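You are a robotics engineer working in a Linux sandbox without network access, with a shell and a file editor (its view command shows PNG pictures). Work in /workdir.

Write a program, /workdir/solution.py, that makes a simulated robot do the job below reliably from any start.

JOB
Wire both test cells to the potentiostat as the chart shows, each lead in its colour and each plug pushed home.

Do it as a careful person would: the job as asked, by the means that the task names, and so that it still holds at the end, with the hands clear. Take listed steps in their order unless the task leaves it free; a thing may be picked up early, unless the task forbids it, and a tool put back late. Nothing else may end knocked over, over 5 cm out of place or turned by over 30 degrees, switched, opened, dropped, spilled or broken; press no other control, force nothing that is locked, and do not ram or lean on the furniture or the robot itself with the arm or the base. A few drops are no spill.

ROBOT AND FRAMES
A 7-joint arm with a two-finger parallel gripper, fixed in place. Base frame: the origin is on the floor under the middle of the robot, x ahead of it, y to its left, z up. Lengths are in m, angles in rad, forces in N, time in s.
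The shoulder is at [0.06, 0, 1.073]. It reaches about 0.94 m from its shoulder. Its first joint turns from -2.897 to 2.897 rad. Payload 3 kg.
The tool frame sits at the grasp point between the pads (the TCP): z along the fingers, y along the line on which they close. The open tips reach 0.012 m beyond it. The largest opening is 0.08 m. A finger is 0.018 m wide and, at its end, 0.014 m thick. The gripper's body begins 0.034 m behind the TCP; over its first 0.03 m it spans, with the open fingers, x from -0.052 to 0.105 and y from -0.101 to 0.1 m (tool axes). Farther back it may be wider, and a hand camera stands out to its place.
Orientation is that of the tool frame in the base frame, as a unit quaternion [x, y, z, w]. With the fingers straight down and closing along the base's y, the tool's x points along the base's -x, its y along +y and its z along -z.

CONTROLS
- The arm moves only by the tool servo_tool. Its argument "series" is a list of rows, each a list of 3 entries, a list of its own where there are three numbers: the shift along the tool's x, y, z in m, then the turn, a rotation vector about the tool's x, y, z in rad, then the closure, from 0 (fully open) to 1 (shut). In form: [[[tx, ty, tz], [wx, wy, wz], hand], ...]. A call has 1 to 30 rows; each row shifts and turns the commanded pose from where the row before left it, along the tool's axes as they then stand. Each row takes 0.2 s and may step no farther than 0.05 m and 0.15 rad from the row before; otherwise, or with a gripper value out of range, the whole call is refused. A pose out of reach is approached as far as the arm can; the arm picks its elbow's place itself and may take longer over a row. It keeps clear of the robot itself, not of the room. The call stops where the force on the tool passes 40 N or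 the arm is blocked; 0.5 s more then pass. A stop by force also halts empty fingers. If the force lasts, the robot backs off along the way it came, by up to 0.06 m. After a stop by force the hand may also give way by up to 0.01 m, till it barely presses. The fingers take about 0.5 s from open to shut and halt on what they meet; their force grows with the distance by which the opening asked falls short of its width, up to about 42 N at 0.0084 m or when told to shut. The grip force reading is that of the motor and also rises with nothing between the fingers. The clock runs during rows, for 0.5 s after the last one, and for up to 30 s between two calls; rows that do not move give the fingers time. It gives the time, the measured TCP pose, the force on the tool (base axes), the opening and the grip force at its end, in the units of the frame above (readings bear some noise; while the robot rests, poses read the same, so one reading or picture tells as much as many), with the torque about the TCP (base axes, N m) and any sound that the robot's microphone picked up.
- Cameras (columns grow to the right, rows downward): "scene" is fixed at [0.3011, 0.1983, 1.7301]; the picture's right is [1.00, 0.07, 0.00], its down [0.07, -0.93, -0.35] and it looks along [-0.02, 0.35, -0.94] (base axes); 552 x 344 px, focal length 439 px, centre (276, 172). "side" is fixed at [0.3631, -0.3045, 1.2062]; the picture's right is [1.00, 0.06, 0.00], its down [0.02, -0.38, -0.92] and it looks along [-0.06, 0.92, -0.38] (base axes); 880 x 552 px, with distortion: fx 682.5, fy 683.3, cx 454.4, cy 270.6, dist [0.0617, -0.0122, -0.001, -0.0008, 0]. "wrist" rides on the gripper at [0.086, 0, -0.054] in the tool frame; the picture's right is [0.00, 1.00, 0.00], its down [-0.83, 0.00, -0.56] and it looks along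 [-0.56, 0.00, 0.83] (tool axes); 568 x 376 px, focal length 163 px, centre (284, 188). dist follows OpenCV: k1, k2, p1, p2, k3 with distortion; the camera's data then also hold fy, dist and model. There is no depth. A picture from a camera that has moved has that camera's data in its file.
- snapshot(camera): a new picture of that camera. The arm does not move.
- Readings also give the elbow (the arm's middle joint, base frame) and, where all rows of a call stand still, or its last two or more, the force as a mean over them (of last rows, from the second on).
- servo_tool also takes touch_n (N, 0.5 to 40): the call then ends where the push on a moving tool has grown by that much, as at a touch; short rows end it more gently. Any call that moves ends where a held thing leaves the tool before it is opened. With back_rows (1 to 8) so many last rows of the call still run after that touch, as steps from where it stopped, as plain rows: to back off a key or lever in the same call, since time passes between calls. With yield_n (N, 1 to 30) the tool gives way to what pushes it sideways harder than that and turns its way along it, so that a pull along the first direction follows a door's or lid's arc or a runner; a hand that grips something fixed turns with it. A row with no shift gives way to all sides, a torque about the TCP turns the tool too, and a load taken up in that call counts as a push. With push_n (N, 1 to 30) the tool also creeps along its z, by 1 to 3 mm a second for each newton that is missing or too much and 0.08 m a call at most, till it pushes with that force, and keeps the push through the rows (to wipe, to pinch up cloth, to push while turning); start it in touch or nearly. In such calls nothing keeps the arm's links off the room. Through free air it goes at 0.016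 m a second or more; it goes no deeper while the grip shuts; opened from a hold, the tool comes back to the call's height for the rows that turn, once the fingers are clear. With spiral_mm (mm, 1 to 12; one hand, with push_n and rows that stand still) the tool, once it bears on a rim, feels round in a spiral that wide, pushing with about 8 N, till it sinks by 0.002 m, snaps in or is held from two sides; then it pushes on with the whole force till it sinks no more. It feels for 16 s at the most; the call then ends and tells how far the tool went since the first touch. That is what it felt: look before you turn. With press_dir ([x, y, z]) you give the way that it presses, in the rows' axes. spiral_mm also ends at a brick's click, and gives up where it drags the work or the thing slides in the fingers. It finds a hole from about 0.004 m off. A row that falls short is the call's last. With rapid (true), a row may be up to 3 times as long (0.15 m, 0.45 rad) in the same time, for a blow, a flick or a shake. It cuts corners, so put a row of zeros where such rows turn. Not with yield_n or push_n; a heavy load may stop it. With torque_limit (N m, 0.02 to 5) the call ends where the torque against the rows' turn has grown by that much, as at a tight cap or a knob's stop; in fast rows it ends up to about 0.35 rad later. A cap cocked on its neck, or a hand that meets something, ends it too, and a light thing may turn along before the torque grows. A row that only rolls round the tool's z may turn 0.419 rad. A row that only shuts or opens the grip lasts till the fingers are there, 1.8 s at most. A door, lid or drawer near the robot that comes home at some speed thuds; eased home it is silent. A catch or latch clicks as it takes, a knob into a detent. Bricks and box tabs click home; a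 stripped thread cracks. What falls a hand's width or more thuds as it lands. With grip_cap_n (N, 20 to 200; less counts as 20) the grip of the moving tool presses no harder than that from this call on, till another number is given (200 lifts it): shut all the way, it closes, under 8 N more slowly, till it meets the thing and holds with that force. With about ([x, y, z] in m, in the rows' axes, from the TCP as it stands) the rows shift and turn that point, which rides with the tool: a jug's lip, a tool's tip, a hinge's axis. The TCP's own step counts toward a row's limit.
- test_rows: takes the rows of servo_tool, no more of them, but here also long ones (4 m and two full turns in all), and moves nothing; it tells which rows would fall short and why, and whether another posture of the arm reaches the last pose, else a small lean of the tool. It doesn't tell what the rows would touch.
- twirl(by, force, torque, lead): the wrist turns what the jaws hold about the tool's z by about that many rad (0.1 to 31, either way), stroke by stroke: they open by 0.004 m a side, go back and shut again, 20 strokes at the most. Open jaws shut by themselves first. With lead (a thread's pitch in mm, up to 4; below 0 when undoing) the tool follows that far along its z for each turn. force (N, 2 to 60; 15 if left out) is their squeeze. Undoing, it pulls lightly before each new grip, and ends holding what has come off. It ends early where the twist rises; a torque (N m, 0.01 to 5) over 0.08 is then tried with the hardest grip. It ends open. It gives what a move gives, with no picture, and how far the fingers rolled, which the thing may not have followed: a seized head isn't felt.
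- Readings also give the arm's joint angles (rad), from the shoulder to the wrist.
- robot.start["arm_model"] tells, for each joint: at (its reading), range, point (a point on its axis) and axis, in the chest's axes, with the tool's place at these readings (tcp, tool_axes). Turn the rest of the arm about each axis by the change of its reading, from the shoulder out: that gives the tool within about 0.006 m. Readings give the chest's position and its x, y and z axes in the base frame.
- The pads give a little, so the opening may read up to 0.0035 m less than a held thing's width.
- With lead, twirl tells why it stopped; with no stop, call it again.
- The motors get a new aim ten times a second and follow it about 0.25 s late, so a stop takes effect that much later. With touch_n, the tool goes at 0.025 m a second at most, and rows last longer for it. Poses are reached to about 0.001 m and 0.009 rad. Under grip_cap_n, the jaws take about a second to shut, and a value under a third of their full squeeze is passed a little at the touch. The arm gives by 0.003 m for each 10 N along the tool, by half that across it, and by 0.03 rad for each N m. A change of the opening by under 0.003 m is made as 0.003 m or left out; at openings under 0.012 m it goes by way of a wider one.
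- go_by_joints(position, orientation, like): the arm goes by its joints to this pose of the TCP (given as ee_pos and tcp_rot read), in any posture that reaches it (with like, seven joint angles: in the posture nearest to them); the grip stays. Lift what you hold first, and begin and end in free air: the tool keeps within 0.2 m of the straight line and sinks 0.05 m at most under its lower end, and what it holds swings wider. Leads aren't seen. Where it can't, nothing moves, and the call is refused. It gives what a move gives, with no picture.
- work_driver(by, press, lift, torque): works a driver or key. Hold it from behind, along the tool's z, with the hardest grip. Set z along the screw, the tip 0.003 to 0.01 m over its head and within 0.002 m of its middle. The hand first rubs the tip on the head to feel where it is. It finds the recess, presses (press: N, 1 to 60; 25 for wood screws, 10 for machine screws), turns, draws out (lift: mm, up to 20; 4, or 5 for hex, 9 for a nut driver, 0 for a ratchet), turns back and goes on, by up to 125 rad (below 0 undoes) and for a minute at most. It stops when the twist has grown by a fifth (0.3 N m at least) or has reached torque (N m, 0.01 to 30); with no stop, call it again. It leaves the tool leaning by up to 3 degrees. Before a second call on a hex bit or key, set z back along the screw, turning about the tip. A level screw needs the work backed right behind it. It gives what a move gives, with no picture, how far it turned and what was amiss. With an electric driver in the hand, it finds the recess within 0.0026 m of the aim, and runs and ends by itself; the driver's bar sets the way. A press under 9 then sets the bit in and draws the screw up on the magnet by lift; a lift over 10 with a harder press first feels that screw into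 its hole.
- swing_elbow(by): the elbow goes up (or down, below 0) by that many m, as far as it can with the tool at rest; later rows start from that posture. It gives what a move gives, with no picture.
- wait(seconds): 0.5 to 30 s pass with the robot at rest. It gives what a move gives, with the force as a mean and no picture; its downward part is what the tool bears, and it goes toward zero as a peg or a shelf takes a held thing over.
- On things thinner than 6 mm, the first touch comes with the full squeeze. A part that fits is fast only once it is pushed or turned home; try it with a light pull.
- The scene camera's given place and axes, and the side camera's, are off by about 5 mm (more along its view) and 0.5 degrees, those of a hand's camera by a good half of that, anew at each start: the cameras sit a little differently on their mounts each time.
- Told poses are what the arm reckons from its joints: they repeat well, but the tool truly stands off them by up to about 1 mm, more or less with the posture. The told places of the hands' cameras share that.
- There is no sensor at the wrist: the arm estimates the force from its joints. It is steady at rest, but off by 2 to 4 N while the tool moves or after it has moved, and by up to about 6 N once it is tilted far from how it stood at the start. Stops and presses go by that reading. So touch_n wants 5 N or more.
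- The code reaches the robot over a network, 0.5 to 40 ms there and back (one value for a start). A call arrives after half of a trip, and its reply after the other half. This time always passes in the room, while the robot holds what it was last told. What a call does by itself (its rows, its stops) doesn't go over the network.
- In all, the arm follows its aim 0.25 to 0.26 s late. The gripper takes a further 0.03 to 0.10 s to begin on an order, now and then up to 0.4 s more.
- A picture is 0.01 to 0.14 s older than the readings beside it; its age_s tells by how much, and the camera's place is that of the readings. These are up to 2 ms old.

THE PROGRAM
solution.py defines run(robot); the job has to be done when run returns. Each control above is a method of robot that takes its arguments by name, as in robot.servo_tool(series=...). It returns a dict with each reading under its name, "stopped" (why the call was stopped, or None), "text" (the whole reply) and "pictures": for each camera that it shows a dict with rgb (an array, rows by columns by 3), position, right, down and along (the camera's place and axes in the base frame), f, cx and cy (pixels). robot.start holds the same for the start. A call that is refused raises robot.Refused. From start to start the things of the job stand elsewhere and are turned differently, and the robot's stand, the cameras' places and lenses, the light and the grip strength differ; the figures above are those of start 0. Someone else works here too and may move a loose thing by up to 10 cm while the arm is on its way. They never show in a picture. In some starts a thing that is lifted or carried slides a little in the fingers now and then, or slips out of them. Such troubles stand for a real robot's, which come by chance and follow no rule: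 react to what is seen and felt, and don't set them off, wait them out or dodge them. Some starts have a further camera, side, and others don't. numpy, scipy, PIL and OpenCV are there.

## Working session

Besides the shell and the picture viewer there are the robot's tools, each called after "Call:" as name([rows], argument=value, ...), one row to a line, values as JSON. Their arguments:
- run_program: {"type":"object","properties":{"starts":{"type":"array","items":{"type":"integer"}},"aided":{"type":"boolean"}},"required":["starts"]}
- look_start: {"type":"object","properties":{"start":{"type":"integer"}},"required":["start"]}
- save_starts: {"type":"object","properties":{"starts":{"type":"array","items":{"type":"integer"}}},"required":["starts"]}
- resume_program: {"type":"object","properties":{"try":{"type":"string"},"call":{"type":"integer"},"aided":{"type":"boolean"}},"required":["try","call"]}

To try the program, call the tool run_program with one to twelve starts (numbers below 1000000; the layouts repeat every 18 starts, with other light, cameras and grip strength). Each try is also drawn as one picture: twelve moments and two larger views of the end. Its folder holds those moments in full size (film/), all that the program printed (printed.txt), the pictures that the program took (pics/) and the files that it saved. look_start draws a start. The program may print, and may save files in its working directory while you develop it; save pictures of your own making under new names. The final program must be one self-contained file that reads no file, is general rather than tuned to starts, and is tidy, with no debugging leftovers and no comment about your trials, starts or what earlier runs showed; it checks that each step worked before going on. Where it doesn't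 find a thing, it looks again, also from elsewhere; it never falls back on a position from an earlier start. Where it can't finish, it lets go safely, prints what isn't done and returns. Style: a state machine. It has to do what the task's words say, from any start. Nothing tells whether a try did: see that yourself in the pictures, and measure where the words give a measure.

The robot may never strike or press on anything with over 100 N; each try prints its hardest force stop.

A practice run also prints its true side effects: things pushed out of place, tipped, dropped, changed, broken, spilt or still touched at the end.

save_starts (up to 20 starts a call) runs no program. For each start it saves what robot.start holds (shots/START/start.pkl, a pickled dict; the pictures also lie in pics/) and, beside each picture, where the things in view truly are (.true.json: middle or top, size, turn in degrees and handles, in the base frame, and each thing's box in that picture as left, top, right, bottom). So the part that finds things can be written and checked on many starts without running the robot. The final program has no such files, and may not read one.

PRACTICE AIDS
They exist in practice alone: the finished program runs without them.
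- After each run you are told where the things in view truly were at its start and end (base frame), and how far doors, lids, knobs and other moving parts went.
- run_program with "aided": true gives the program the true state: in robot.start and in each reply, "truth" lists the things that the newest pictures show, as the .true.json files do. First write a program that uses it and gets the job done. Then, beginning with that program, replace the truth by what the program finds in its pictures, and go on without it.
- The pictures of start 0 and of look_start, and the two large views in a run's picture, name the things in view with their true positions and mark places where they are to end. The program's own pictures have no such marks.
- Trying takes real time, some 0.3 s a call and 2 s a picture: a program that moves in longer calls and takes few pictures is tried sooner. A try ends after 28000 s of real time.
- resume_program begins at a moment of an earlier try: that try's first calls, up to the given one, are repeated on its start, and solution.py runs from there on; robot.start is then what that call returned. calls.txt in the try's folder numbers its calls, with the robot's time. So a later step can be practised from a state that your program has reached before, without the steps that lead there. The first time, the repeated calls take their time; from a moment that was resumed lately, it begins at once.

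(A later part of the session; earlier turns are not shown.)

```bash
cd /workdir && ls && wc -l src/* dev/* && cat src/p0_head.py src/p1_instruments.py
```

```text
dev
pics
runs
shots
solution.py
src
src_008
src_old
start0
     172 src/p0_head.py
     156 src/p1_instruments.py
      81 src/p2_plugs.py
     247 src/p3_survey.py
     278 src/p4_plan.py
      85 src/p5_arm.py
     398 src/p6_job.py
    6076 dev/a.png
    1417 dev/all.py
    1964 dev/b.png
      44 dev/base.py
   10473 dev/c.png
       0 dev/cal0.pkl
       3 dev/cal2.pkl
       0 dev/cal4.pkl
       0 dev/cal7.pkl
      17 dev/e1.py
      34 dev/e2.py
      24 dev/e3.py
      17 dev/e4.py
      51 dev/e5.py
      13 dev/geo.py
      33 dev/lib.py
    9268 dev/m_scene0.png
    9805 dev/m_scene1.png
   14023 dev/m_side0.png
   14873 dev/m_side1.png
   10435 dev/m_wrist0.png
   11331 dev/m_wrist1.png
       9 dev/maps.py
       2 dev/mk.sh
      18 dev/montage.py
      24 dev/replay.py
       3 dev/sum.sh
      12 dev/t1.py
      11 dev/t10.py
      20 dev/t11.py
      13 dev/t12.py
      22 dev/t13.py
       9 dev/t14.py
      17 dev/t2.py
      13 dev/t3.py
      17 dev/t4.py
      37 dev/t5.py
      15 dev/t6.py
       8 dev/t7.py
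      17 dev/t8.py
      13 dev/t9.py
      36 dev/trace.py
   91634 total
"""Wire both test cells to the potentiostat as the chart shows.

The program is a state machine (see Job). It works in the bench frame: the origin is on
the bench under the middle of the potentiostat's front, x runs along the fronts to the
right, y into them and z up.
"""
import functools
import itertools
from dataclasses import dataclass, replace

import cv2
import numpy as np
from scipy import ndimage
from scipy.optimize import least_squares
from scipy.spatial import cKDTree
from scipy.spatial.transform import Rotation

UP = np.array([0.0, 0.0, 1.0])
RED, GREEN, BLUE, WHITE = range(4)
COLOUR_NAMES = ("red", "green", "blue")

# The instruments (m).
SOCKET_PITCH = 0.04
SOCKET_RADIUS = 0.012
SOCKET_HEIGHT = 0.045
CHANNEL_X = SOCKET_PITCH * np.array([-3, -2, -1, 1, 2, 3])
CELL_X = SOCKET_PITCH * np.array([-1, 0, 1])
CHART_Y = 0.17

# The plugs (m).
PLUG_WIDTH = 0.016
BODY_LENGTH = 0.03
PIN_LENGTH = 0.016
SLEEVE_LENGTH = 0.01
CORD_LENGTH = 0.33

# The hand (m): its parts as boxes in the tool frame, each as its lowest and highest corner.
MAX_OPENING = 0.08
FINGERTIP = np.array([[-0.009, 0.0, -0.01], [0.009, 0.0145, 0.012]])
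FINGER_ROOT = np.array([[-0.011, 0.0, -0.036], [0.011, 0.028, -0.01]])
PALM = np.array([[-0.02, -0.102, -0.06], [0.02, 0.102, -0.034]])
WRIST = np.array([[-0.032, -0.102, -0.12], [0.032, 0.102, -0.06]])
CONNECTOR = np.array([[-0.052, -0.016, -0.085], [-0.02, 0.016, -0.043]])
CAMERA = np.array([[0.075, -0.014, -0.085], [0.112, 0.014, -0.046]])


def unit(v):
    return v / np.linalg.norm(v)


def turn(rotvec):
    return Rotation.from_rotvec(rotvec).as_matrix()


def heading(yaw, pitch=0.0):
    """The direction that is turned by yaw from +y to the left and raised by pitch."""
    return np.array([-np.sin(yaw) * np.cos(pitch), np.cos(yaw) * np.cos(pitch), np.sin(pitch)])


def yaw_of(v):
    return float(np.arctan2(-v[0], v[1]))


def wrap(angle):
    return (angle + np.pi) % (2 * np.pi) - np.pi


def tool_axes(yaw, tilt, roll=0.0):
    """Fingers down and tilted towards the heading, the camera behind them."""
    ahead = heading(yaw)
    z = ahead * np.sin(tilt) - UP * np.cos(tilt)
    x = -ahead * np.cos(tilt) - UP * np.sin(tilt)
    return turn(roll * ahead) @ np.array([x, np.cross(z, x), z]).T


@dataclass
class Pose:
    """A place and three axes (the columns of a matrix)."""
    at: np.ndarray
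    axes: np.ndarray

    def __matmul__(self, other):
        return Pose(self.out(other.at), self.axes @ other.axes)

    def inverse(self):
        return Pose(-self.at @ self.axes, self.axes.T)

    def rotvec_to(self, other):
        return Rotation.from_matrix(self.axes.T @ other.axes).as_rotvec()

    def towards(self, other, share):
        return Pose(self.at + share * (other.at - self.at), self.axes @ turn(share * self.rotvec_to(other)))

    def out(self, points):
        return points @ self.axes.T + self.at

    def into(self, points):
        return (points - self.at) @ self.axes


NO_SHIFT = Pose(np.zeros(3), np.eye(3))


def tool_pose(x, y, z, yaw=0.0, tilt=0.0, roll=0.0):
    return Pose(np.array([x, y, z], float), tool_axes(yaw, tilt, roll))


def both_fingers(part, opening):
    return [(part + [0, opening / 2, 0]) * [1, side, 1] for side in (-1, 1)]


# ------------------------------------------------------------------------------ pictures

class View:
    """A picture, free of lens distortion and colour cast, and its camera's pose."""

    def __init__(self, picture):
        self.focal = np.array([picture["f"], picture.get("fy", picture["f"])], float)
        self.centre = np.array([picture["cx"], picture["cy"]], float) - 0.5
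        rgb = np.ascontiguousarray(picture["rgb"])
        if picture.get("dist") is not None:
            lens = np.array([[self.focal[0], 0, self.centre[0]], [0, self.focal[1], self.centre[1]], [0, 0, 1]])
            rgb = cv2.undistort(rgb, lens, np.asarray(picture["dist"], float))
        rgb = rgb.astype(np.float32)
        top = rgb.max(2)
        grey = (rgb.min(2) > 0.7 * top) & (top > 50) & (top < 245)
        white = np.median(rgb[grey], axis=0) if grey.any() else np.ones(3)
        self.rgb = rgb * (white.mean() / white).astype(np.float32)
        axes = np.array([picture["right"], picture["down"], picture["along"]], float).T
        self.told = Pose(np.array(picture["position"], float), Rotation.from_matrix(axes).as_matrix())
        self.pose = self.told
        others = np.maximum(np.roll(self.rgb, 1, 2), np.roll(self.rgb, 2, 2))
        self.chroma = self.rgb - others
        self.tint = self.chroma / (self.rgb + 20)
        self.free = np.ones(rgb.shape[:2], np.float32)

    def hide(self, tool, opening):
        """Marks the part of the picture that the hand covers."""
        for box in [PALM, *both_fingers(FINGERTIP, opening), *both_fingers(FINGER_ROOT, opening)]:
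            corners = self.project(tool.out(np.array(list(itertools.product(*box.T)))))
            cv2.fillConvexPoly(self.free, cv2.convexHull(corners.astype(np.int32)), 0)
        self.free = cv2.erode(self.free, np.ones((13, 13)))

    def project(self, points):
        local = self.pose.into(points)
        return local[..., :2] / np.maximum(local[..., 2:], 1e-4) * self.focal + self.centre

    def shows(self, points):
        """Whether all points appear in the part of the picture that the hand leaves free."""
        return self.sample(self.free, points[None]).min() > 0.99

    def rays(self, pixels):
        flat = (np.asarray(pixels, float) - self.centre) / self.focal
        return np.concatenate([flat, np.ones_like(flat[..., :1])], -1) @ self.pose.axes.T

    def on_level(self, pixels, z):
        rays = self.rays(pixels)
        return self.pose.at + rays * (z - self.pose.at[2]) / rays[..., 2:]

    def sample(self, image, points, border=0.0):
        """The image's values where a two-dimensional array of points appears."""
        return sample(image, self.project(points), border)


def sample(image, pixels, border=0.0):
    return cv2.remap(image, pixels.astype(np.float32), None, cv2.INTER_LINEAR,
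                     borderMode=cv2.BORDER_CONSTANT, borderValue=(border,) * 4)


def plane_grid(origin, across, down, xs, ys):
    return origin + xs[None, :, None] * across + ys[:, None, None] * down


# --------------------------------------------------------------------------- instruments

def round_blobs(view, colour):
    """Middles and areas of the filled ellipses of a colour."""
    count, labels, stats, middles = cv2.connectedComponentsWithStats(
        (view.tint[..., colour] > 0.25).astype(np.uint8))
    blobs = []
    for k in range(1, count):
        left, top, width, height, area = stats[k]
        if 6 <= area <= 2500:
            rows, cols = np.nonzero(labels[top:top + height, left:left + width] == k)
            spread = np.linalg.eigvalsh(np.cov(cols, rows, bias=True) + np.eye(2) / 12)
            if area > 0.75 * 4 * np.pi * np.sqrt(spread.prod()) and spread[1] < 12 * spread[0]:
                blobs.append((middles[k], area, colour))
    return blobs


def front_pose(params):
    """The frame of a row of sockets from its middle (x, y, z) and its yaw."""
    return Pose(np.array(params[:3], float), turn(params[3] * UP))


def along_x(xs):
    return np.outer(xs, [1.0, 0.0, 0.0])


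def find_potentiostat(view):
    """The frame and the colours of the potentiostat's six sockets, or None."""
    blobs = [blob for colour in range(3) for blob in round_blobs(view, colour)]
    triples = []
    for a, c in itertools.permutations(blobs, 2):
        span = np.linalg.norm(c[0] - a[0])
        if a[2] != c[2] and span < 9 * np.sqrt(a[1]):
            triples += [(a, b, c) for b in blobs if b[2] not in (a[2], c[2])
                        and np.linalg.norm(b[0] - (a[0] + c[0]) / 2) < 0.12 * span]
    best, least = None, 0.04
    for first, second in itertools.permutations(triples, 2):
        pixels = np.array([blob[0] for blob in first + second])
        steps = np.diff(pixels, axis=0) / np.diff(CHANNEL_X)[:, None]
        if np.linalg.norm(np.diff(steps, axis=0), axis=1).max() > 0.3 * np.linalg.norm(steps[2]):
            continue
        rays = view.rays(pixels[[0, -1]])
        if rays[:, 2].max() > -0.1:
            continue
        ends = rays / -rays[:, 2:]
        ends = view.pose.at + ends * np.ptp(CHANNEL_X) / np.linalg.norm(ends[1] - ends[0])
        guess = [*ends.mean(0), yaw_of(np.cross(UP, ends[1] - ends[0]))]
        fit = least_squares(lambda p: (view.project(front_pose(p).out(along_x(CHANNEL_X))) - pixels).ravel(), guess)
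        front = front_pose(fit.x)
        if front.into(view.pose.at)[1] > 0:
            continue
        corners = view.project(front.out(SOCKET_RADIUS * np.array([[0, 0, 0], [1, 0, 0], [0, 0, 1.0]])))
        size = np.median([blob[1] for blob in first + second]) / (np.pi * abs(np.linalg.det(corners[1:] - corners[0])))
        error = np.abs(fit.fun).max() / np.linalg.norm(pixels[1] - pixels[0])
        if 0.5 < size < 1.8 and error < least * 2:
            best, least = (front, [blob[2] for blob in first + second]), error / 2
    return best


def socket_signal(view, colour):
    return view.rgb.min(2) if colour == WHITE else np.ascontiguousarray(view.chroma[..., colour])


def find_socket(view, front, x, colour, reach):
    """The pixel of a socket's middle, looked for within reach of where it should be, or None."""
    cell = 0.0005
    half = round(1.25 * SOCKET_RADIUS / cell)
    steps = np.arange(-half - round(reach / cell), half + round(reach / cell) + 1) * cell
    grid = plane_grid(front.out(np.array([x, 0.0, 0.0])), front.axes[:, 0], -UP, steps, steps)
    radius = np.hypot(*np.mgrid[-half:half + 1, -half:half + 1]) * cell
    disc = np.clip((SOCKET_RADIUS - radius) / 0.002 + 0.5, 0, 1).astype(np.float32)
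    ring = ((radius < half * cell) & (radius > 0.005)).astype(np.float32)
    score = np.nan_to_num(cv2.matchTemplate(view.sample(socket_signal(view, colour), grid), disc,
                                            cv2.TM_CCOEFF_NORMED, mask=ring), posinf=0.0)
    row, col = np.unravel_index(score.argmax(), score.shape)
    if score[row, col] < 0.85 or not (0 < row < len(score) - 1 and 0 < col < len(score) - 1):
        return None
    fine = [(a - c) / (2 * (a - 2 * b + c)) for a, b, c in (score[row - 1:row + 2, col], score[row, col - 1:col + 2])]
    middle = grid[row + half, col + half] + cell * (fine[1] * front.axes[:, 0] - fine[0] * UP)
    rim = middle + 1.3 * SOCKET_RADIUS * np.array([UP, -UP, front.axes[:, 0], -front.axes[:, 0]])
    return view.project(middle) if view.shows(rim) else None


def find_cells(view):
    """Where the middle sockets of the two cells lie along the bench, or None."""
    cell = 0.001
    xs, zs = np.arange(-0.45, 0.45, cell), np.arange(-0.022, 0.0225, cell)
    strip = view.sample(socket_signal(view, WHITE), plane_grid(SOCKET_HEIGHT * UP, np.eye(3)[0], -UP, xs, zs))
    down, across = np.mgrid[-15:16, -56:57] * cell
    discs = np.min([np.hypot(across - x, down) for x in CELL_X], 0) < SOCKET_RADIUS
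    score = cv2.matchTemplate(strip, discs.astype(np.float32), cv2.TM_CCOEFF_NORMED).max(0)
    middles = xs[56:-56]
    sides = [score * (side * middles > CHANNEL_X[-1] + 2 * SOCKET_PITCH) for side in (-1, 1)]
    return [middles[side.argmax()] for side in sides] if min(side.max() for side in sides) > 0.55 else None


def calibrate(views, bench, mount, fronts, rows):
    """Fits the camera's mount and the three fronts to the sockets that the views show.

    fronts holds each front's (x, y, z, yaw) and rows its sockets' (x, colour).
    Gives the mount, the fronts and whether the fit is sound.
    """
    told = [bench.inverse() @ view.told for view in views]
    params = np.concatenate([mount.at, Rotation.from_matrix(mount.axes).as_rotvec(), np.ravel(fronts)])

    def place(p):
        for view, pose in zip(views, told):
            view.pose = pose @ Pose(p[:3], turn(p[3:6]))
        return [front_pose(front) for front in p[6:].reshape(-1, 4)]

    def residuals(p):
        poses = place(p)
        errors = [view.project(poses[k].out(np.array([x, 0.0, 0.0]))) - pixel for view, k, x, pixel in seen]
        return np.concatenate([np.ravel(errors), p[:3] / 0.008, p[3:6] / 0.03])

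    for reach in (0.015, 0.008, 0.004):
        poses = place(params)
        seen = [(view, k, x, find_socket(view, poses[k], x, colour, reach))
                for view in views for k, row in enumerate(rows) for x, colour in row]
        seen = [entry for entry in seen if entry[3] is not None]
        if min(sum(entry[1] == k for entry in seen) for k in range(len(rows))) < 6:
            return mount, fronts, False
        fit = least_squares(residuals, params, loss="soft_l1", f_scale=0.5, x_scale=0.001)
        params = fit.x
    place(params)
    trace("calib", None, (len(seen), np.sqrt(np.mean(fit.fun[:-6] ** 2)), params))
    return Pose(params[:3], turn(params[3:6])), params[6:].reshape(-1, 4), np.median(np.abs(fit.fun)) < 0.6


def read_chart(view):
    """The chart's wires, each as its colour and the numbers (from the left) of its two sockets, or None.

    A level line through the chart's dots crosses twelve patches of colour. The wires run below it.
    """
    xs, zs = np.arange(-0.22, 0.22, 0.001), np.arange(0.2, 0.05, -0.001)
    tint = view.sample(view.tint, plane_grid(np.array([0.0, CHART_Y, 0.0]), np.eye(3)[0], UP, xs, zs))
    paint = np.where(tint.max(2) > 0.14, tint.argmax(2), -1)
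    lines = []
    for row, line in enumerate(paint):
        patches = [(colour, list(columns)) for colour, columns in itertools.groupby(range(len(xs)), line.__getitem__)]
        patches = [(colour, columns) for colour, columns in patches if colour >= 0 and 3 <= len(columns) <= 25]
        if sorted(colour for colour, _ in patches) == sorted([RED, GREEN, BLUE] * 4):
            lines.append((sum(len(columns) for _, columns in patches), row, patches))
    if not lines:
        return None
    _, row, dots = max(lines)
    wires = []
    for colour in range(3):
        own = [k for k, dot in enumerate(dots) if dot[0] == colour]
        drawn = (paint[row:] == colour).any(0)
        left, middle, right = (drawn[dots[a][1][-1]:dots[b][1][0]].mean() > 0.6 for a, b in zip(own, own[1:]))
        if not (left and right):
            return None
        wires += [(colour, own[a], own[b]) for a, b in (((0, 2), (1, 3)) if middle else ((0, 1), (2, 3)))]
    return wires
```

```bash
cd /workdir && cat src/p2_plugs.py
```

```text
# --------------------------------------------------------------------------------- plugs

def plug_pose(params):
    """A plug's frame from the middle of its body (x, y, z), yaw, pitch and roll. The pin points along +y."""
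    x, y, z, yaw, pitch, roll = params
    return Pose(np.array([x, y, z]), turn(yaw * UP) @ turn([pitch, 0, 0]) @ turn([0, roll, 0]))


def plug_corners():
    """The corners of a plug's eight-sided body, drawn in as far as its colour fades at the edges."""
    fade = 0.0003
    angles = (np.arange(8) + 0.5) * np.pi / 4
    ring = (PLUG_WIDTH / 2 - fade) / np.cos(np.pi / 8) * np.c_[np.cos(angles), np.zeros(8), np.sin(angles)]
    return np.concatenate([ring + [0, end * (BODY_LENGTH / 2 - fade), 0] for end in (-1, 1)])


def outline_edges(view, pose, colour, reach):
    """Seeks the edge of the colour across the outline of a plug's body.

    Gives the outline's points (plug frame) at which there is one, the outward normals,
    the edge's pixels, and how many points were tried.
    """
    corners = plug_corners()
    pixels = view.project(pose.out(corners))
    hull = cv2.convexHull(pixels.astype(np.float32), returnPoints=False).ravel()
    points, normals = [], []
    for a, b in zip(hull, np.roll(hull, -1)):
        side = pixels[b] - pixels[a]
        count = int(np.clip(np.linalg.norm(side), 1, 25))
        points += [corners[a] + (corners[b] - corners[a]) * (k + 0.5) / count for k in range(count)]
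        normals += [unit(np.array([side[1], -side[0]]))] * count
    points, normals = np.array(points), np.array(normals)
    starts = view.project(pose.out(points))
    fine = 0.25
    offsets = np.arange(-reach - 3, reach + 3 + fine, fine)
    across = starts[:, None] + offsets[None, :, None] * normals[:, None]
    chroma = sample(np.maximum(view.chroma[..., colour], 0), across)
    tint = sample(view.tint, across)
    span = round(2 / fine)
    within, beyond = tint[:, :-2 * span, colour], tint[:, 2 * span:].max(2)
    drop = chroma[:, :-2 * span] - chroma[:, 2 * span:]
    edge_like = (within > 0.14) & (beyond < np.minimum(0.45 * within, 0.22)) & (drop > 8)
    fall = chroma[:, span - 3:-span - 3] - chroma[:, span + 3:-span + 3]
    index, peak = np.arange(len(points)), (fall * edge_like).argmax(1)
    window = chroma[index[:, None], peak[:, None] + np.arange(2 * span + 1)]
    filled = np.clip((window - window[:, -1:]) / np.maximum(drop[index, peak], 1)[:, None], 0, 1).sum(1) - 0.5
    found = offsets[peak] + filled * fine
    sound = edge_like[index, peak] & (np.abs(found) < reach)
    return points[sound], normals[sound], (starts + found[:, None] * normals)[sound], len(points)


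def fit_plug(views, colour, params, looseness, reaches=(4, 2, 1.5)):
    """Fits a plug's pose to its outline in the views.

    looseness says how far each parameter may be off. Gives the parameters and the share
    of the outline that agrees with them.
    """
    guess, params, share = np.array(params, float), np.array(params, float), 0.0
    for reach in reaches:
        edges = [(view, *outline_edges(view, plug_pose(params), colour, reach)) for view in views]

        def errors(p):
            pose = plug_pose(p)
            return np.concatenate([((view.project(pose.out(points)) - pixels) * normals).sum(1)
                                   for view, points, normals, pixels, _ in edges])

        fit = least_squares(lambda p: np.concatenate([errors(p), (p - guess) / looseness]), params,
                            loss="soft_l1", f_scale=0.4, x_scale=looseness, max_nfev=12)
        params = fit.x
        share = np.sum(np.abs(errors(params)) < 0.7) / sum(edge[4] for edge in edges)
    return params, share


def fit_held_plug(view, colour):
    """How the plug in the fingers is off its expected pose, which is the origin of the view's frame."""
    view.tint = np.minimum(view.tint, 0.3) * np.eye(3, dtype=np.float32)[colour]    # pale faces count, other colours don't
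    looseness = np.array([0.0006, 0.004, 0.003, 0.015, 0.15, 0.03])
    fits = [fit_plug([view], colour, [0, along, 0, 0, pitch, 0], looseness, (5, 2, 1.5))
            for along in (0, -0.005, 0.005) for pitch in (0, 0.2, -0.2)]
    return max(fits, key=lambda fit: fit[1] - 5 * abs(fit[0][1]) - 0.2 * abs(fit[0][4]))
```

```bash
cd /workdir && cat src/p3_survey.py
```

```text
# -------------------------------------------------------------------------------- survey

CELL = 0.002
GRID_X = np.arange(-0.46, 0.52, CELL)
GRID_Y = np.arange(-0.38, 0.14, CELL)
GRID_Z = np.arange(0.002, 0.075, CELL)
GRID_CORNER = np.array([GRID_X[0], GRID_Y[0]])


def lookup(grid, points):
    """The values of a map of the bench under the points."""
    index = np.rint((points[..., :2] - GRID_CORNER) / CELL).astype(int)
    return grid[np.clip(index[..., 1], 0, len(GRID_Y) - 1), np.clip(index[..., 0], 0, len(GRID_X) - 1)]


def map_points():
    return np.stack(np.meshgrid(GRID_X, GRID_Y), -1)


class Hull:
    """The space before the instruments that every view shows as coloured."""

    def __init__(self):
        shape = (len(GRID_Z), np.sum(GRID_Y < -0.003), len(GRID_X))
        self.views = []
        self.seen = np.zeros(shape, np.uint8)
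        self.empty = np.zeros(shape, bool)
        self.votes = np.zeros((*shape, 3), np.uint8)

    def add(self, view):
        self.views.append(view)
        paint = np.clip(np.minimum(view.tint / 0.24, view.chroma / 16), 0, 1)
        if view.pose.at[2] < 0.18:
            paint = cv2.dilate(paint, cv2.getStructuringElement(cv2.MORPH_CROSS, (3, 3)))
        layers = np.dstack([paint, view.free])
        lens = np.array([[view.focal[0], 0, view.centre[0]], [0, view.focal[1], view.centre[1]], [0, 0, 1]])
        floor = map_points()[:self.seen.shape[1]] - view.pose.at[:2]
        near = np.linalg.norm(floor, axis=-1) < 2 * view.pose.at[2]
        depth = floor @ view.pose.axes[:2, 2]
        for level, z in enumerate(GRID_Z):
            plane = np.c_[np.eye(3)[:, :2] * CELL, np.array([*GRID_CORNER, z]) - view.pose.at]
            cut = cv2.warpPerspective(layers, lens @ view.pose.axes.T @ plane, near.shape[::-1],
                                      flags=cv2.INTER_LINEAR | cv2.WARP_INVERSE_MAP)
            valid = (cut[..., 3] > 0.99) & near & (depth + plane[2, 2] * view.pose.axes[2, 2] > 0.02)
            self.seen[level] += valid
            self.empty[level] |= valid & (cut[..., 0] + cut[..., 1] + cut[..., 2] < 0.4)
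            self.votes[level] += valid[..., None] & (cut[..., :3] > 0.4)

    def thickness(self):
        """How full of any colour the space round each cell is."""
        return ndimage.uniform_filter((~self.empty & (self.seen >= 2)).astype(np.float32), (5, 7, 7), mode="constant")

    def holds(self, colour, points):
        """How far the points lie in the colour (0 to 1). Those hidden by another colour count half."""
        index = np.rint((points - [*GRID_CORNER, GRID_Z[0]]) / CELL).astype(int)[:, ::-1]
        index = tuple(np.clip(index, 0, np.array(self.seen.shape) - 1).T)
        return np.mean(~self.empty[index] * (0.5 + 0.5 * self.votes[..., colour][index] / np.maximum(self.seen[index], 1)))

    def points(self, colour):
        index = np.argwhere(self.solid(colour))
        return np.c_[GRID_X[index[:, 2]], GRID_Y[index[:, 1]], GRID_Z[index[:, 0]]]

    def solid(self, colour):
        """A mask [z, y, x] of the space that has the colour."""
        votes = self.votes[..., colour]
        return ~self.empty & (votes >= 2) & (2 * votes > self.seen)


@dataclass(eq=False)
class Socket:
    name: str
    colour: int
    home: np.ndarray
    partner: object = None
    clicked: bool = False


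@dataclass(eq=False)
class Plug:
    colour: int
    params: np.ndarray
    share: float
    socket: object = None
    mate: object = None
    cord: np.ndarray = None

    @property
    def pose(self):
        return plug_pose(self.params)

    @property
    def at(self):
        return self.params[:3]

    @property
    def yaw(self):
        return wrap(self.params[3])

    def on_axis(self, distance):
        return self.at + np.multiply.outer(distance, self.pose.axes[:, 1])


def face_forward(hull, plug):
    """Turns a plug round if its coloured sleeve shows where the bare pin should be."""
    steps = BODY_LENGTH / 2 + np.linspace(0.004, SLEEVE_LENGTH, 4)
    behind, ahead = (hull.holds(plug.colour, plug.on_axis(side * steps)) for side in (-1, 1))
    if ahead > behind + 0.15:
        plug.params = plug.params * [1, 1, 1, 1, -1, -1] + [0, 0, 0, np.pi, 0, 0]


def refine_plug(views, colour, params, looseness=(0.01, 0.01, 0.006, 0.4, 0.2, 0.005)):
    """The plug that the nearest views show about params, or None."""
    corners = plug_pose(params).out(plug_corners())
    views = sorted((view for view in views if view.shows(corners)),
                   key=lambda view: np.linalg.norm(view.pose.at - params[:3]))[:4]
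    return Plug(colour, *fit_plug(views, colour, params, np.array(looseness))) if views else None


def find_seated(hull, socket):
    """The plug that sticks in the socket, or None."""
    core = socket.home[:3] + np.mgrid[-2:3, -7:-2, -2:3].reshape(3, -1).T * CELL
    if hull.holds(socket.colour, core) < 0.6:
        return None
    fits = [refine_plug(hull.views, socket.colour, socket.home - [0, out, 0, 0, 0, 0], (0.002, 0.01, 0.001, 0.05, 0.05, 0.1))
            for out in (0, 0.006)]
    plug = max(filter(None, fits), key=lambda plug: plug.share, default=Plug(socket.colour, socket.home, 0.0))
    plug.socket = socket
    return plug


def fit_loose(hull, colour, body, earlier):
    """The plug that best explains the points of a thick part of the hull, or None."""
    middle = body.mean(0)
    yaws = np.arange(-1.6, 1.6, 0.1)
    inside = [np.sum((np.abs((body - middle) @ turn(yaw * UP))[:, :2] < [0.006, 0.017]).all(1)) for yaw in yaws]
    guess = np.array([*middle, yaws[np.argmax(inside)], 0, 0])
    guesses = [old.params for old in earlier if old.colour == colour and np.linalg.norm(old.at - middle) < 0.015]
    guesses += [np.r_[plug_pose(guess).out(np.array([aside, ahead, 0])), guess[3:]]
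                for aside, ahead in ((0, 0), (0.008, 0), (-0.008, 0), (0, 0.008), (0, -0.008))]
    best = None
    for plug in (refine_plug(hull.views, colour, guess) for guess in guesses):
        if plug and plug.share > (best.share + 0.03 if best else 0.25):
            best = plug
            if best.share > 0.7:
                break
    return best


def find_plugs(hull, colour, sockets, earlier):
    """The plugs of a colour: the thick parts of its space whose outline is that of a plug."""
    plugs = list(filter(None, (find_seated(hull, socket) for socket in sockets if socket.colour == colour)))
    points = hull.points(colour)
    thickness = hull.thickness()[hull.solid(colour)]
    unclaimed = thickness > 0.5
    untried = (thickness > 0.6) & (points[:, 2] < 0.034)
    for _ in range(14):
        untried &= unclaimed
        if not untried.any() or sum(plug.share > 0.7 or plug.socket is not None for plug in plugs) >= 4:
            break
        seed = middle = points[np.argmax((thickness - 5 * points[:, 2]) * untried)]
        for _ in range(3):
            body = points[(np.linalg.norm(points - middle, axis=1) < 0.018) & unclaimed]
            middle = body.mean(0)
        untried &= np.minimum(*(np.linalg.norm(points - at, axis=1) for at in (middle, seed))) > 0.01
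        plug = fit_loose(hull, colour, body, earlier)
        trace("cand", None, (colour, middle, plug and (plug.params, round(plug.share, 2))))
        if plug:
            face_forward(hull, plug)
            plugs.append(plug)
            unclaimed &= (np.abs(plug.pose.into(points)) > [0.01, 0.022, 0.014]).any(1)
    plugs.sort(key=lambda plug: (plug.socket is None, -plug.share))
    distinct = []
    for plug in plugs:
        if all(np.linalg.norm(plug.at - other.at) > 0.014 for other in distinct):
            distinct.append(plug)
    return distinct[:4]


def follow_cord(toll, plug, others):
    """Follows a plug's cord over a map of tolls. Gives the cheapest (cost, path) to each other plug."""
    step, bends = 0.005, np.array([-0.45, -0.25, -0.1, 0.0, 0.1, 0.25, 0.45])
    root = BODY_LENGTH / 2 + SLEEVE_LENGTH
    at, yaw, cost = plug.on_axis(-root)[None, :2], np.array([plug.yaw + np.pi]), np.zeros(1)
    history, ends = [], {other: (np.inf, 0, 0) for other in others}
    for count in range(1, int(1.25 * CORD_LENGTH / step)):
        parent = np.repeat(np.arange(len(at)), len(bends))
        bend = np.tile(bends, len(at))
        yaw = yaw[parent] + bend
        at = at[parent] + step * np.c_[-np.sin(yaw), np.cos(yaw)]
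        cost = cost[parent] + 4 * bend ** 2 + lookup(toll, at)
        order = np.argsort(cost)
        keys = np.rint(at[order] / 0.0015) @ [1e5, 1e2] + np.rint(yaw[order] / 0.13) % 48
        keep = order[np.sort(np.unique(keys, return_index=True)[1])[:1200]]
        at, yaw, cost = at[keep], yaw[keep], cost[keep]
        history.append((at, parent[keep]))
        for other in others:
            total = (cost + np.sum((at - other.on_axis(-root)[:2]) ** 2, 1) / 0.003 ** 2
                     + 4 * wrap(yaw - other.yaw) ** 2 + ((count * step - CORD_LENGTH) / 0.012) ** 2)
            ends[other] = min(ends[other], (total.min(), count, total.argmin()))
    found = {}
    for other, (total, count, index) in ends.items():
        path = []
        for at, parent in history[:count][::-1]:
            path.append(at[index])
            index = parent[index]
        found[other] = (total, np.array([plug.on_axis(-root)[:2], *path[::-1]]))
    return found


def pair_plugs(plugs, hull):
    """Sets the mate and cord of those of the plugs, all of one colour, that a cord joins."""
    own = hull.solid(plugs[0].colour).any(0)
    toll = np.minimum(ndimage.distance_transform_edt(~own) ** 2 / 3, 3)
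    unknown = (hull.seen[1] < 2) | ((~hull.empty & (hull.seen >= 2)).any(0))
    toll = np.where(unknown, np.minimum(toll, 0.5), toll) + 0.3 * (1 - ndimage.gaussian_filter(own.astype(float), 1))
    toll = np.pad(toll, ((0, len(GRID_Y) - len(toll)), (0, 0)), constant_values=3)
    links = {}
    for k, plug in enumerate(plugs[:-1]):
        links.update({(plug, other): link for other, link in follow_cord(toll, plug, plugs[k + 1:]).items()})
    pixels = map_points()[:len(own)][own]
    options = []
    for pairs in itertools.combinations(links, len(plugs) // 2):
        if len(set(sum(pairs, ()))) == 2 * len(pairs):
            paths = np.concatenate([links[pair][1] for pair in pairs])
            missed = np.sum(cKDTree(paths).query(pixels)[0] > 0.007)
            options.append((sum(min(links[pair][0], 1000) for pair in pairs) + 0.15 * missed, pairs))
    options.sort(key=lambda option: option[0])
    trace("pairs", None, (plugs[0].colour, [(round(float(c), 1), [round(float(links[p][0]), 1) for p in ps], [len(links[p][1]) for p in ps]) for c, ps in options]))
    for first, second in options[0][1]:
        cost, path = links[first, second]
        if cost < 400:
            first.mate, second.mate, first.cord, second.cord = second, first, path, path[::-1]


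def furniture_map(cell_fronts):
    """The heights of the instruments, and of what stands round the bench, with a little room to spare."""
    x, y = np.moveaxis(map_points(), -1, 0)
    heights = np.where((np.abs(x) < 0.147) & (y > -0.003), 0.087, 0.0)
    for front in cell_fronts:
        across, deep = x - front.at[0], y - front.at[1]
        heights[(np.abs(across) < 0.067) & (deep > -0.003)] = 0.082
        heights[np.hypot(across, deep - 0.058) < 0.037] = 0.092
        heights[np.hypot(across, deep - 0.058) < 0.033] = 0.2
    heights[(x < -0.42) & (y < -0.22)] = 0.5
    return heights
```

```bash
cd /workdir && cat src/p4_plan.py
```

```text
# ------------------------------------------------------------------------------ planning

SHOULDER = np.array([0.06, 0.0, 1.073])
LET_GO_OPENING = 0.026
LOW, HIGH = 0.0015, 0.0045      # the fingertips' heights over the bench; HIGH passes over a cord


def box_points(box, spacing):
    """Points all over the faces of a box."""
    ticks = [np.linspace(a, b, int(np.ceil(abs(b - a) / spacing)) + 1) for a, b in box.T]
    points = np.stack(np.meshgrid(*ticks), -1).reshape(-1, 3)
    return points[np.isclose(points[:, None], box).any((1, 2))]


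@functools.cache
def hand_points(opening):
    """Points on the hand. Those off the fingers, which are known less well, are set a little nearer the tips."""
    fingers = [box_points(box, 0.003) for part in (FINGERTIP, FINGER_ROOT) for box in both_fingers(part, opening)]
    body = [box_points(box, 0.006) for box in (PALM, CONNECTOR, CAMERA)] + [box_points(WRIST, 0.012)]
    return np.concatenate([*fingers, np.concatenate(body) + [0, 0, 0.002]])


@functools.cache
def footprint(opening):
    """Points under and between the fingertips."""
    x, y, z = FINGERTIP[1] + [0.002, opening / 2 + 0.002, 0]
    return box_points(np.array([[-x, -y, z], [x, y, z]]), CELL)


def height_map(points):
    heights = np.zeros((len(GRID_Y), len(GRID_X)))
    index = np.rint((points[:, :2] - GRID_CORNER) / CELL).astype(int)
    inside = ((index >= 0) & (index < heights.shape[::-1])).all(1)
    np.maximum.at(heights, tuple(index[inside].T[::-1]), points[inside, 2])
    return heights


def widen(heights, cells):
    return cv2.dilate(heights, cv2.getStructuringElement(cv2.MORPH_ELLIPSE, (2 * cells + 1,) * 2))


def plug_points(params, seated=False):
    """Points on the upper half of a plug. A seated one also holds the first stretch of its cord stiffly."""
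    half, tail = PLUG_WIDTH / 2, BODY_LENGTH / 2 + SLEEVE_LENGTH + 0.015 * seated
    body = np.array([[-half, -BODY_LENGTH / 2, 0], [half, BODY_LENGTH / 2, half]])
    spine = np.array([[-0.002, -tail, 0], [0.002, BODY_LENGTH / 2 + PIN_LENGTH, 0.003]])
    return plug_pose([*params[:5], 0]).out(np.concatenate([box_points(body, 0.0015), box_points(spine, 0.0015)]))


def clearance(params, sockets):
    """The room to spare round a loose plug once cords hang between these sockets and their partners."""
    body = plug_pose(params).out(np.outer([-0.015, 0, 0.01], heading(0)))[:, :2]
    angles, least = np.linspace(0, np.pi, 60), np.inf
    for socket in sockets:
        half = (socket.partner.home[0] - socket.home[0]) / 2
        depth = np.sqrt(2 * ((CORD_LENGTH + 2 * SLEEVE_LENGTH) / np.pi) ** 2 - half ** 2)
        loop = np.c_[socket.home[0] + half * (1 - np.cos(angles)), -BODY_LENGTH - depth * np.sin(angles)]
        needed = np.interp(loop[:, 1], [-0.1, -0.06], [0.016, 0.032])
        least = min(least, (np.linalg.norm(loop[:, None] - body, axis=2).min(1) - needed).min())
    return least


def depths(heights, points):
    """How deep each point reaches under a map of heights."""
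    return np.maximum(lookup(heights, points) - points[:, 2], 0)


@dataclass(frozen=True)
class Hold:
    """How the hand takes a plug, seen from the plug."""
    lean: float = 0.25      # the fingers' tilt towards the pin
    along: float = -0.003   # the grasp point's shift towards the pin
    raised: float = LOW     # the fingertips' height over the plug's underside
    opening: float = 0.03
    twist: float = 0.0      # the hand's yaw, which the plug takes on as the fingers shut
    slide: float = 0.0      # the fingers land this far towards the pin and sweep cords off as they slide back
    roll: float = 0.0
    flipped: bool = False   # the camera is on the pin's side

    def tool(self, params, slide=0.0):
        """The tool's pose at a plug."""
        up = (FINGERTIP[1] + [0, self.opening / 2, 0]) @ np.abs(tool_axes(0, self.lean, self.roll)[2])
        plug = plug_pose([*params[:3], params[3] + self.twist, *params[4:]])
        return plug @ tool_pose(0, self.along + slide, up + self.raised - PLUG_WIDTH / 2,
                                np.pi * self.flipped, self.lean, self.roll)

    def fingertips(self, params):
        """Where the two fingertips land."""
        return self.tool(params, self.slide).out(np.outer([-0.5, 0.5], [0, self.opening, 0]))

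    def shut(self):
        return replace(self, twist=0.0)

    @property
    def cost(self):
        return (3 * abs(self.lean - 0.27) + 100 * abs(self.along + 0.003) + 250 * (self.raised - LOW)
                + 0.5 * (self.opening < 0.025) + 4 * abs(self.twist) + (1 + 30 * abs(self.slide)) * (self.slide != 0)
                + 8 * abs(self.roll) + 3 * self.flipped)


class Surroundings:
    """What is in the hand's way, apart from the one plug that it is to move."""

    def __init__(self, furniture, plugs, hull, plug, shoulder, mishaps):
        others = [plug_points(other.params, other.socket is not None) for other in plugs if other is not plug]
        rigid = np.maximum(furniture, height_map(np.concatenate(others)) if others else 0)
        self.rigid = widen(rigid, 1)
        self.near_rigid = [widen(rigid, cells) for cells in (2, 3, 5)]
        self.shoulder, self.mishaps = shoulder, mishaps
        foreign = np.concatenate([hull.points(colour) for colour in range(3) if colour != plug.colour])
        alike = hull.points(plug.colour)
        x, y, z = plug.pose.into(alike).T
        own = (np.abs(y) < BODY_LENGTH / 2 + 0.006) & (np.hypot(x, z / 1.5) < PLUG_WIDTH / 2 + 0.005)
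        own |= (y < 0) & (y > -0.09) & (np.hypot(x, z / 1.5) < 0.008)
        self.cords = height_map(np.concatenate([foreign, alike[~own]]) - 0.003 * UP)
        if plug.cord is not None:
            own |= cKDTree(plug.cord[:len(plug.cord) // 2]).query(alike[:, :2])[0] < 0.008
        self.cords_left = height_map(np.concatenate([foreign, alike[~own]]) - 0.003 * UP)

    def strain(self, tool):
        """A cost that grows as the arm nears the end of its reach, or its wrist the end of its turn."""
        back = self.shoulder - tool.at
        along = -back @ tool.axes[:, 2]
        stretch = np.hypot(along - 0.207, np.linalg.norm(back + along * tool.axes[:, 2]) - 0.088)
        off_middle = abs(wrap(yaw_of(-tool.axes[:, 0]) - yaw_of(-back) - 0.84))
        if stretch > 0.716 or off_middle > 2.75:
            return np.inf
        return 150 * max(0, stretch - 0.695) + 10 * max(0, off_middle - 2.5)

    def cost(self, tool, opening):
        """The cost of standing there. It is infinite where the hand would hit something or cannot get."""
        hand = tool.out(hand_points(opening))
        if depths(self.rigid, hand).any():
            return np.inf
        return (self.strain(tool) + sum(0.4 * depths(heights, hand).any() for heights in self.near_rigid)
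                + 30 * depths(self.cords, hand).max())

    @staticmethod
    def catch(cords, tool, opening):
        """The cost of the cords that lie under and between the fingers."""
        return 0.2 * np.minimum(depths(cords, tool.out(footprint(opening))) / 0.005, 1).sum()

    def wariness(self, fingertips):
        """The cost of landing much as in a try that failed."""
        return sum(6 * max(0, 1 - np.linalg.norm(fingertips - failed) / 0.02) for failed in self.mishaps)

    def ways_to_take(self, params, holds):
        """The holds that can be had on a plug, each with its best slide, as (cost, hold)."""
        for hold in holds:
            tool = hold.tool(params)
            standing = self.cost(tool, hold.opening)
            if standing == np.inf:
                continue
            caught = self.catch(self.cords, tool, hold.opening)
            ways = [(caught + hold.cost, hold)]
            for slides in (np.arange(1, 6) * side * 0.01 for side in (1, -1) if caught > 1):
                for slide in slides:
                    landing, sliding = hold.tool(params, slide), replace(hold, slide=slide)
                    if depths(self.rigid, landing.out(hand_points(hold.opening))).any() or self.strain(landing) > 3:
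                        break
                    ways.append((0.1 * caught + self.catch(self.cords, landing, hold.opening) + sliding.cost, sliding))
            cost, best = min(((cost + self.wariness(way.fingertips(params)), way) for cost, way in ways), key=lambda way: way[0])
            yield standing + cost, best


@dataclass
class Move:
    """A plug is taken to a socket, where the hand stands rolled, or else to a place of rest."""
    cost: float
    plug: Plug
    hold: Hold
    goal: np.ndarray
    socket: Socket = None


def plan_moves(surroundings, plug, socket):
    """The ways to take the plug to the socket, the best first."""
    moves = []
    for lean, along in itertools.product((0.25, 0.35, 0.15, 0.45), (-0.003, -0.007, -0.011)):
        at_socket, roll = min((surroundings.cost(Hold(lean, along).tool([*socket.home[:5], roll]), LET_GO_OPENING)
                               + 3 * abs(roll), roll) for roll in (0.0, 0.15, -0.15, 0.3, -0.3))
        holds = [Hold(lean, along, raised, opening, twist) for raised in (LOW, HIGH) for opening, twist in OPENINGS]
        if at_socket < np.inf:
            moves += [Move(at_socket + cost, plug, hold, np.r_[socket.home[:5], roll], socket)
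                      for cost, hold in surroundings.ways_to_take([*plug.params[:5], 0], holds)]
    return sorted(moves, key=lambda move: move.cost)


OPENINGS = ((0.03, 0), (0.023, 0), (0.034, 0.2), (0.034, -0.2), (0.04, 0.4), (0.04, -0.4))


def plan_rest(surroundings, plug, hold, start, sliding, wires=()):
    """The best place near start to lay the plug for taking it afresh, clear of the wires to come, as (cost, params)."""
    best = (np.inf, None)
    yaws = {0.0, round(wrap(start[3]) / 2, 1), round(wrap(start[3]), 1), round(float(np.sign(wrap(start[3]))), 1)}
    for x, y, yaw in itertools.product(np.arange(-0.1, 0.11, 0.02), np.arange(-0.2, -0.06, 0.02), yaws):
        goal = np.array([start[0] + x, y, PLUG_WIDTH / 2, yaw, 0, 0])
        cost = 25 * np.linalg.norm(goal[:2] - start[:2]) + 1.5 * abs(yaw) + 100 * max(0, abs(goal[0] - 0.02) - 0.36)
        if plug.mate:
            apart = np.linalg.norm(goal[:2] - plug.mate.at[:2])
            cost += 60 * max(0, 0.08 - apart, apart - 0.2) + 60 * max(0, abs(goal[1] - plug.mate.at[1]) - 0.09)
        if cost < best[0]:
            cost += 300 * max(0, 0.012 - clearance(goal, wires))
        if cost > best[0]:
            continue
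        afresh = Hold().tool(goal)
        cost += surroundings.catch(surroundings.cords_left, afresh, 0.03) + surroundings.cost(afresh, 0.03)
        way = np.linspace([*start[:3], wrap(start[3]), 0, 0], goal, 6)[1:] if sliding else [goal]
        if cost < best[0] and all(surroundings.cost(hold.tool(at), LET_GO_OPENING if at is goal else PLUG_WIDTH) < np.inf
                                  and not depths(surroundings.rigid, plug_points(at)).any() for at in way):
            best = (cost, goal)
    return best


def plan_shifts(surroundings, plug, wires=()):
    """The ways to draw the plug, by any part, to where it is easier to take; the best first."""
    alongs = [-0.003, -0.014, -0.026, 0.012, 0.026]
    if plug.cord is not None:
        alongs += [along for along in (-0.045, -0.07)
                   if np.linalg.norm(plug.cord - plug.on_axis(along)[:2], axis=1).min() < 0.005]
    holds = [Hold(lean, along, raised, opening, twist, roll=roll, flipped=flipped)
             for lean in (0.05, 0.25, 0.42) for along in alongs for raised in (LOW, HIGH) for opening, twist in OPENINGS
             for roll, flipped in ((0, False), (0, True), (0.2, False), (-0.2, False))
             if along > -0.03 and not roll or raised == LOW and (along > -0.03 or not roll and not twist)]
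    moves = []
    for cost, hold in sorted(surroundings.ways_to_take([*plug.params[:5], 0], holds), key=lambda way: way[0])[:6]:
        resting, goal = plan_rest(surroundings, plug, hold.shut(), plug.params + [0, 0, 0, hold.twist, 0, 0], True, wires)
        if resting < np.inf:
            moves.append(Move(cost + resting, plug, hold, goal))
    return sorted(moves, key=lambda move: move.cost)


def first_end_harm(plug, socket, wired):
    """How much a lead is disturbed if this end is plugged in first.

    The springy cord shoves the other end if the plug comes towards it, and drags it, perhaps under
    the finished wires, if the plug goes far from it. Ends that change sides leave a curl in the cord.
    """
    side = np.sign(plug.mate.at[0] - plug.at[0])
    apart = side * (plug.mate.at[0] - socket.home[0])
    dragged_to = [socket.home[0] + side * 0.22, -0.08, 0, 0, 0, 0]
    curls = side * (socket.partner.home[0] - socket.home[0]) < 0
    return (200 * max(0, 0.09 - apart) + 100 * max(0, apart - 0.2) + 10 * curls
            + 15 * (apart > 0.22 and clearance(dragged_to, wired) < 0))


def distance_between(lead, wire):
    """How far a lead lies from a pair of sockets. An end that sticks in one of them brings it near."""
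    return (abs(sum(plug.at[0] for plug in lead) - sum(socket.home[0] for socket in wire)) / 2
            - 0.5 * sum(plug.socket in wire for plug in lead))


def open_tasks(plugs, sockets):
    """What could be done next, as (harm, plug, socket), the least harm first.

    A lead that is begun comes first, then the one that lies nearest its sockets. A loose plug whose cord
    could not be followed has no socket: it is only to be moved a little, which may uncover its mate.
    """
    taken = {plug.socket for plug in plugs}
    wired = [socket for socket in sockets if {socket, socket.partner} <= taken]
    tasks = [(40, plug, None) for plug in plugs if not plug.mate and not plug.socket]
    for colour in range(3):
        leads = [(plug, plug.mate) for plug in plugs if plug.colour == colour and plug.mate and plug.at[0] < plug.mate.at[0]]
        wires = [(socket, socket.partner) for socket in sockets
                 if socket.colour == colour and socket.home[0] < socket.partner.home[0]]
        wires = min(itertools.permutations(wires, len(leads)), key=lambda order: sum(map(distance_between, leads, order)))
        for lead, wire in zip(leads, wires):
            for plug, socket in itertools.product(lead, wire):
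                if plug.socket is socket and not socket.clicked:
                    tasks.append((-20, plug, socket))
                elif socket in taken or plug.socket in wire:
                    continue
                elif plug.socket or plug.mate.socket in wire:
                    tasks.append((-10, plug, socket))
                elif not plug.mate.socket and socket.partner not in taken:
                    tasks.append((first_end_harm(plug, socket, wired) + 40 * distance_between(lead, wire), plug, socket))
    return sorted(tasks, key=lambda task: task[0])
```

```bash
cd /workdir && cat src/p5_arm.py
```

```text
# ----------------------------------------------------------------------------------- arm

class Arm:
    """Moves the tool to poses that are given in the bench frame."""

    def __init__(self, robot):
        self.robot = robot
        self.reply = robot.start
        self.bench = NO_SHIFT
        self.mount = NO_SHIFT
        self.opening = MAX_OPENING
        self.aim = self.measured()
        self.sounds = set()

    def measured(self):
        return Pose(np.array(self.reply["ee_pos"]), Rotation.from_quat(self.reply["tcp_rot"]).as_matrix())

    @property
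    def pose(self):
        return self.bench.inverse() @ self.measured()

    @property
    def gap(self):
        return self.reply["finger_gap"]

    def row(self, shift=(0, 0, 0), rotvec=(0, 0, 0)):
        return [list(map(float, shift)), list(map(float, rotvec)), float(1 - self.opening / MAX_OPENING)]

    def send(self, rows, aim, **options):
        """Runs the rows, which lead to aim. Tells whether the tool got there."""
        for first in range(0, len(rows), 30):
            self.reply = self.robot.servo_tool(series=rows[first:first + 30], **options)
            trace("servo", self.reply, options)
            self.sounds |= {sound for sound in ("snap", "pop") if sound in str(self.reply.get("heard", ""))}
            if self.reply["stopped"]:
                break
        # Rows count from the commanded pose. The robot does not tell it, so it is tracked by the readings.
        measured = self.measured()
        off = np.linalg.norm(measured.at - aim.at)
        self.aim = aim.towards(measured, 1.0 if self.reply["stopped"] or off > 0.002 else 0.3)
        return not self.reply["stopped"] and off < 0.012

    def rows_through(self, poses, step, swing):
        rows, here = [], self.aim
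        for pose in poses:
            there = self.bench @ pose
            rotvec = here.rotvec_to(there)
            count = int(np.ceil(max(np.linalg.norm(there.at - here.at) / step, np.linalg.norm(rotvec) / swing, 1e-3)))
            for k in range(count):
                axes = here.axes @ turn(rotvec * k / count)
                rows.append(self.row((there.at - here.at) @ axes / count, rotvec / count))
            here = there
        return rows

    def move(self, *poses, step=0.04, **options):
        """Goes through the poses on straight lines and comes to rest. Tells whether it got there."""
        return self.send(self.rows_through(poses, step, 0.14) + [self.row()] * 2, self.bench @ poses[-1], **options)

    def reaches(self, *poses):
        """Whether the arm could go through the poses from where it stands."""
        answer = self.robot.test_rows(series=self.rows_through(poses, 1.0, 2.0))
        trace("test", None, answer["text"][:150])
        return "would fall short" not in answer

    def grip(self, opening):
        self.opening = opening
        self.send([self.row()], self.aim)

    def push(self, force, rock=0.0, **options):
        """Pushes towards the fronts, while the tool may be rocked up or down."""
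        across, ahead, _ = self.pose.axes
        rows = [self.row(rotvec=across * rock / 4)] * 4 + [self.row()] * 2
        self.send(rows, self.aim, push_n=force, press_dir=ahead.tolist(), **options)
        self.aim = self.measured()

    def look(self):
        """A new picture from the hand, with the camera's pose in the bench frame."""
        picture = self.robot.snapshot(camera="wrist")
        view = View(picture["pictures"]["wrist"])
        view.pose = self.bench.inverse() @ view.told @ self.mount
        view.hide(self.pose, self.gap)
        trace("look", picture, self)
        return view
```

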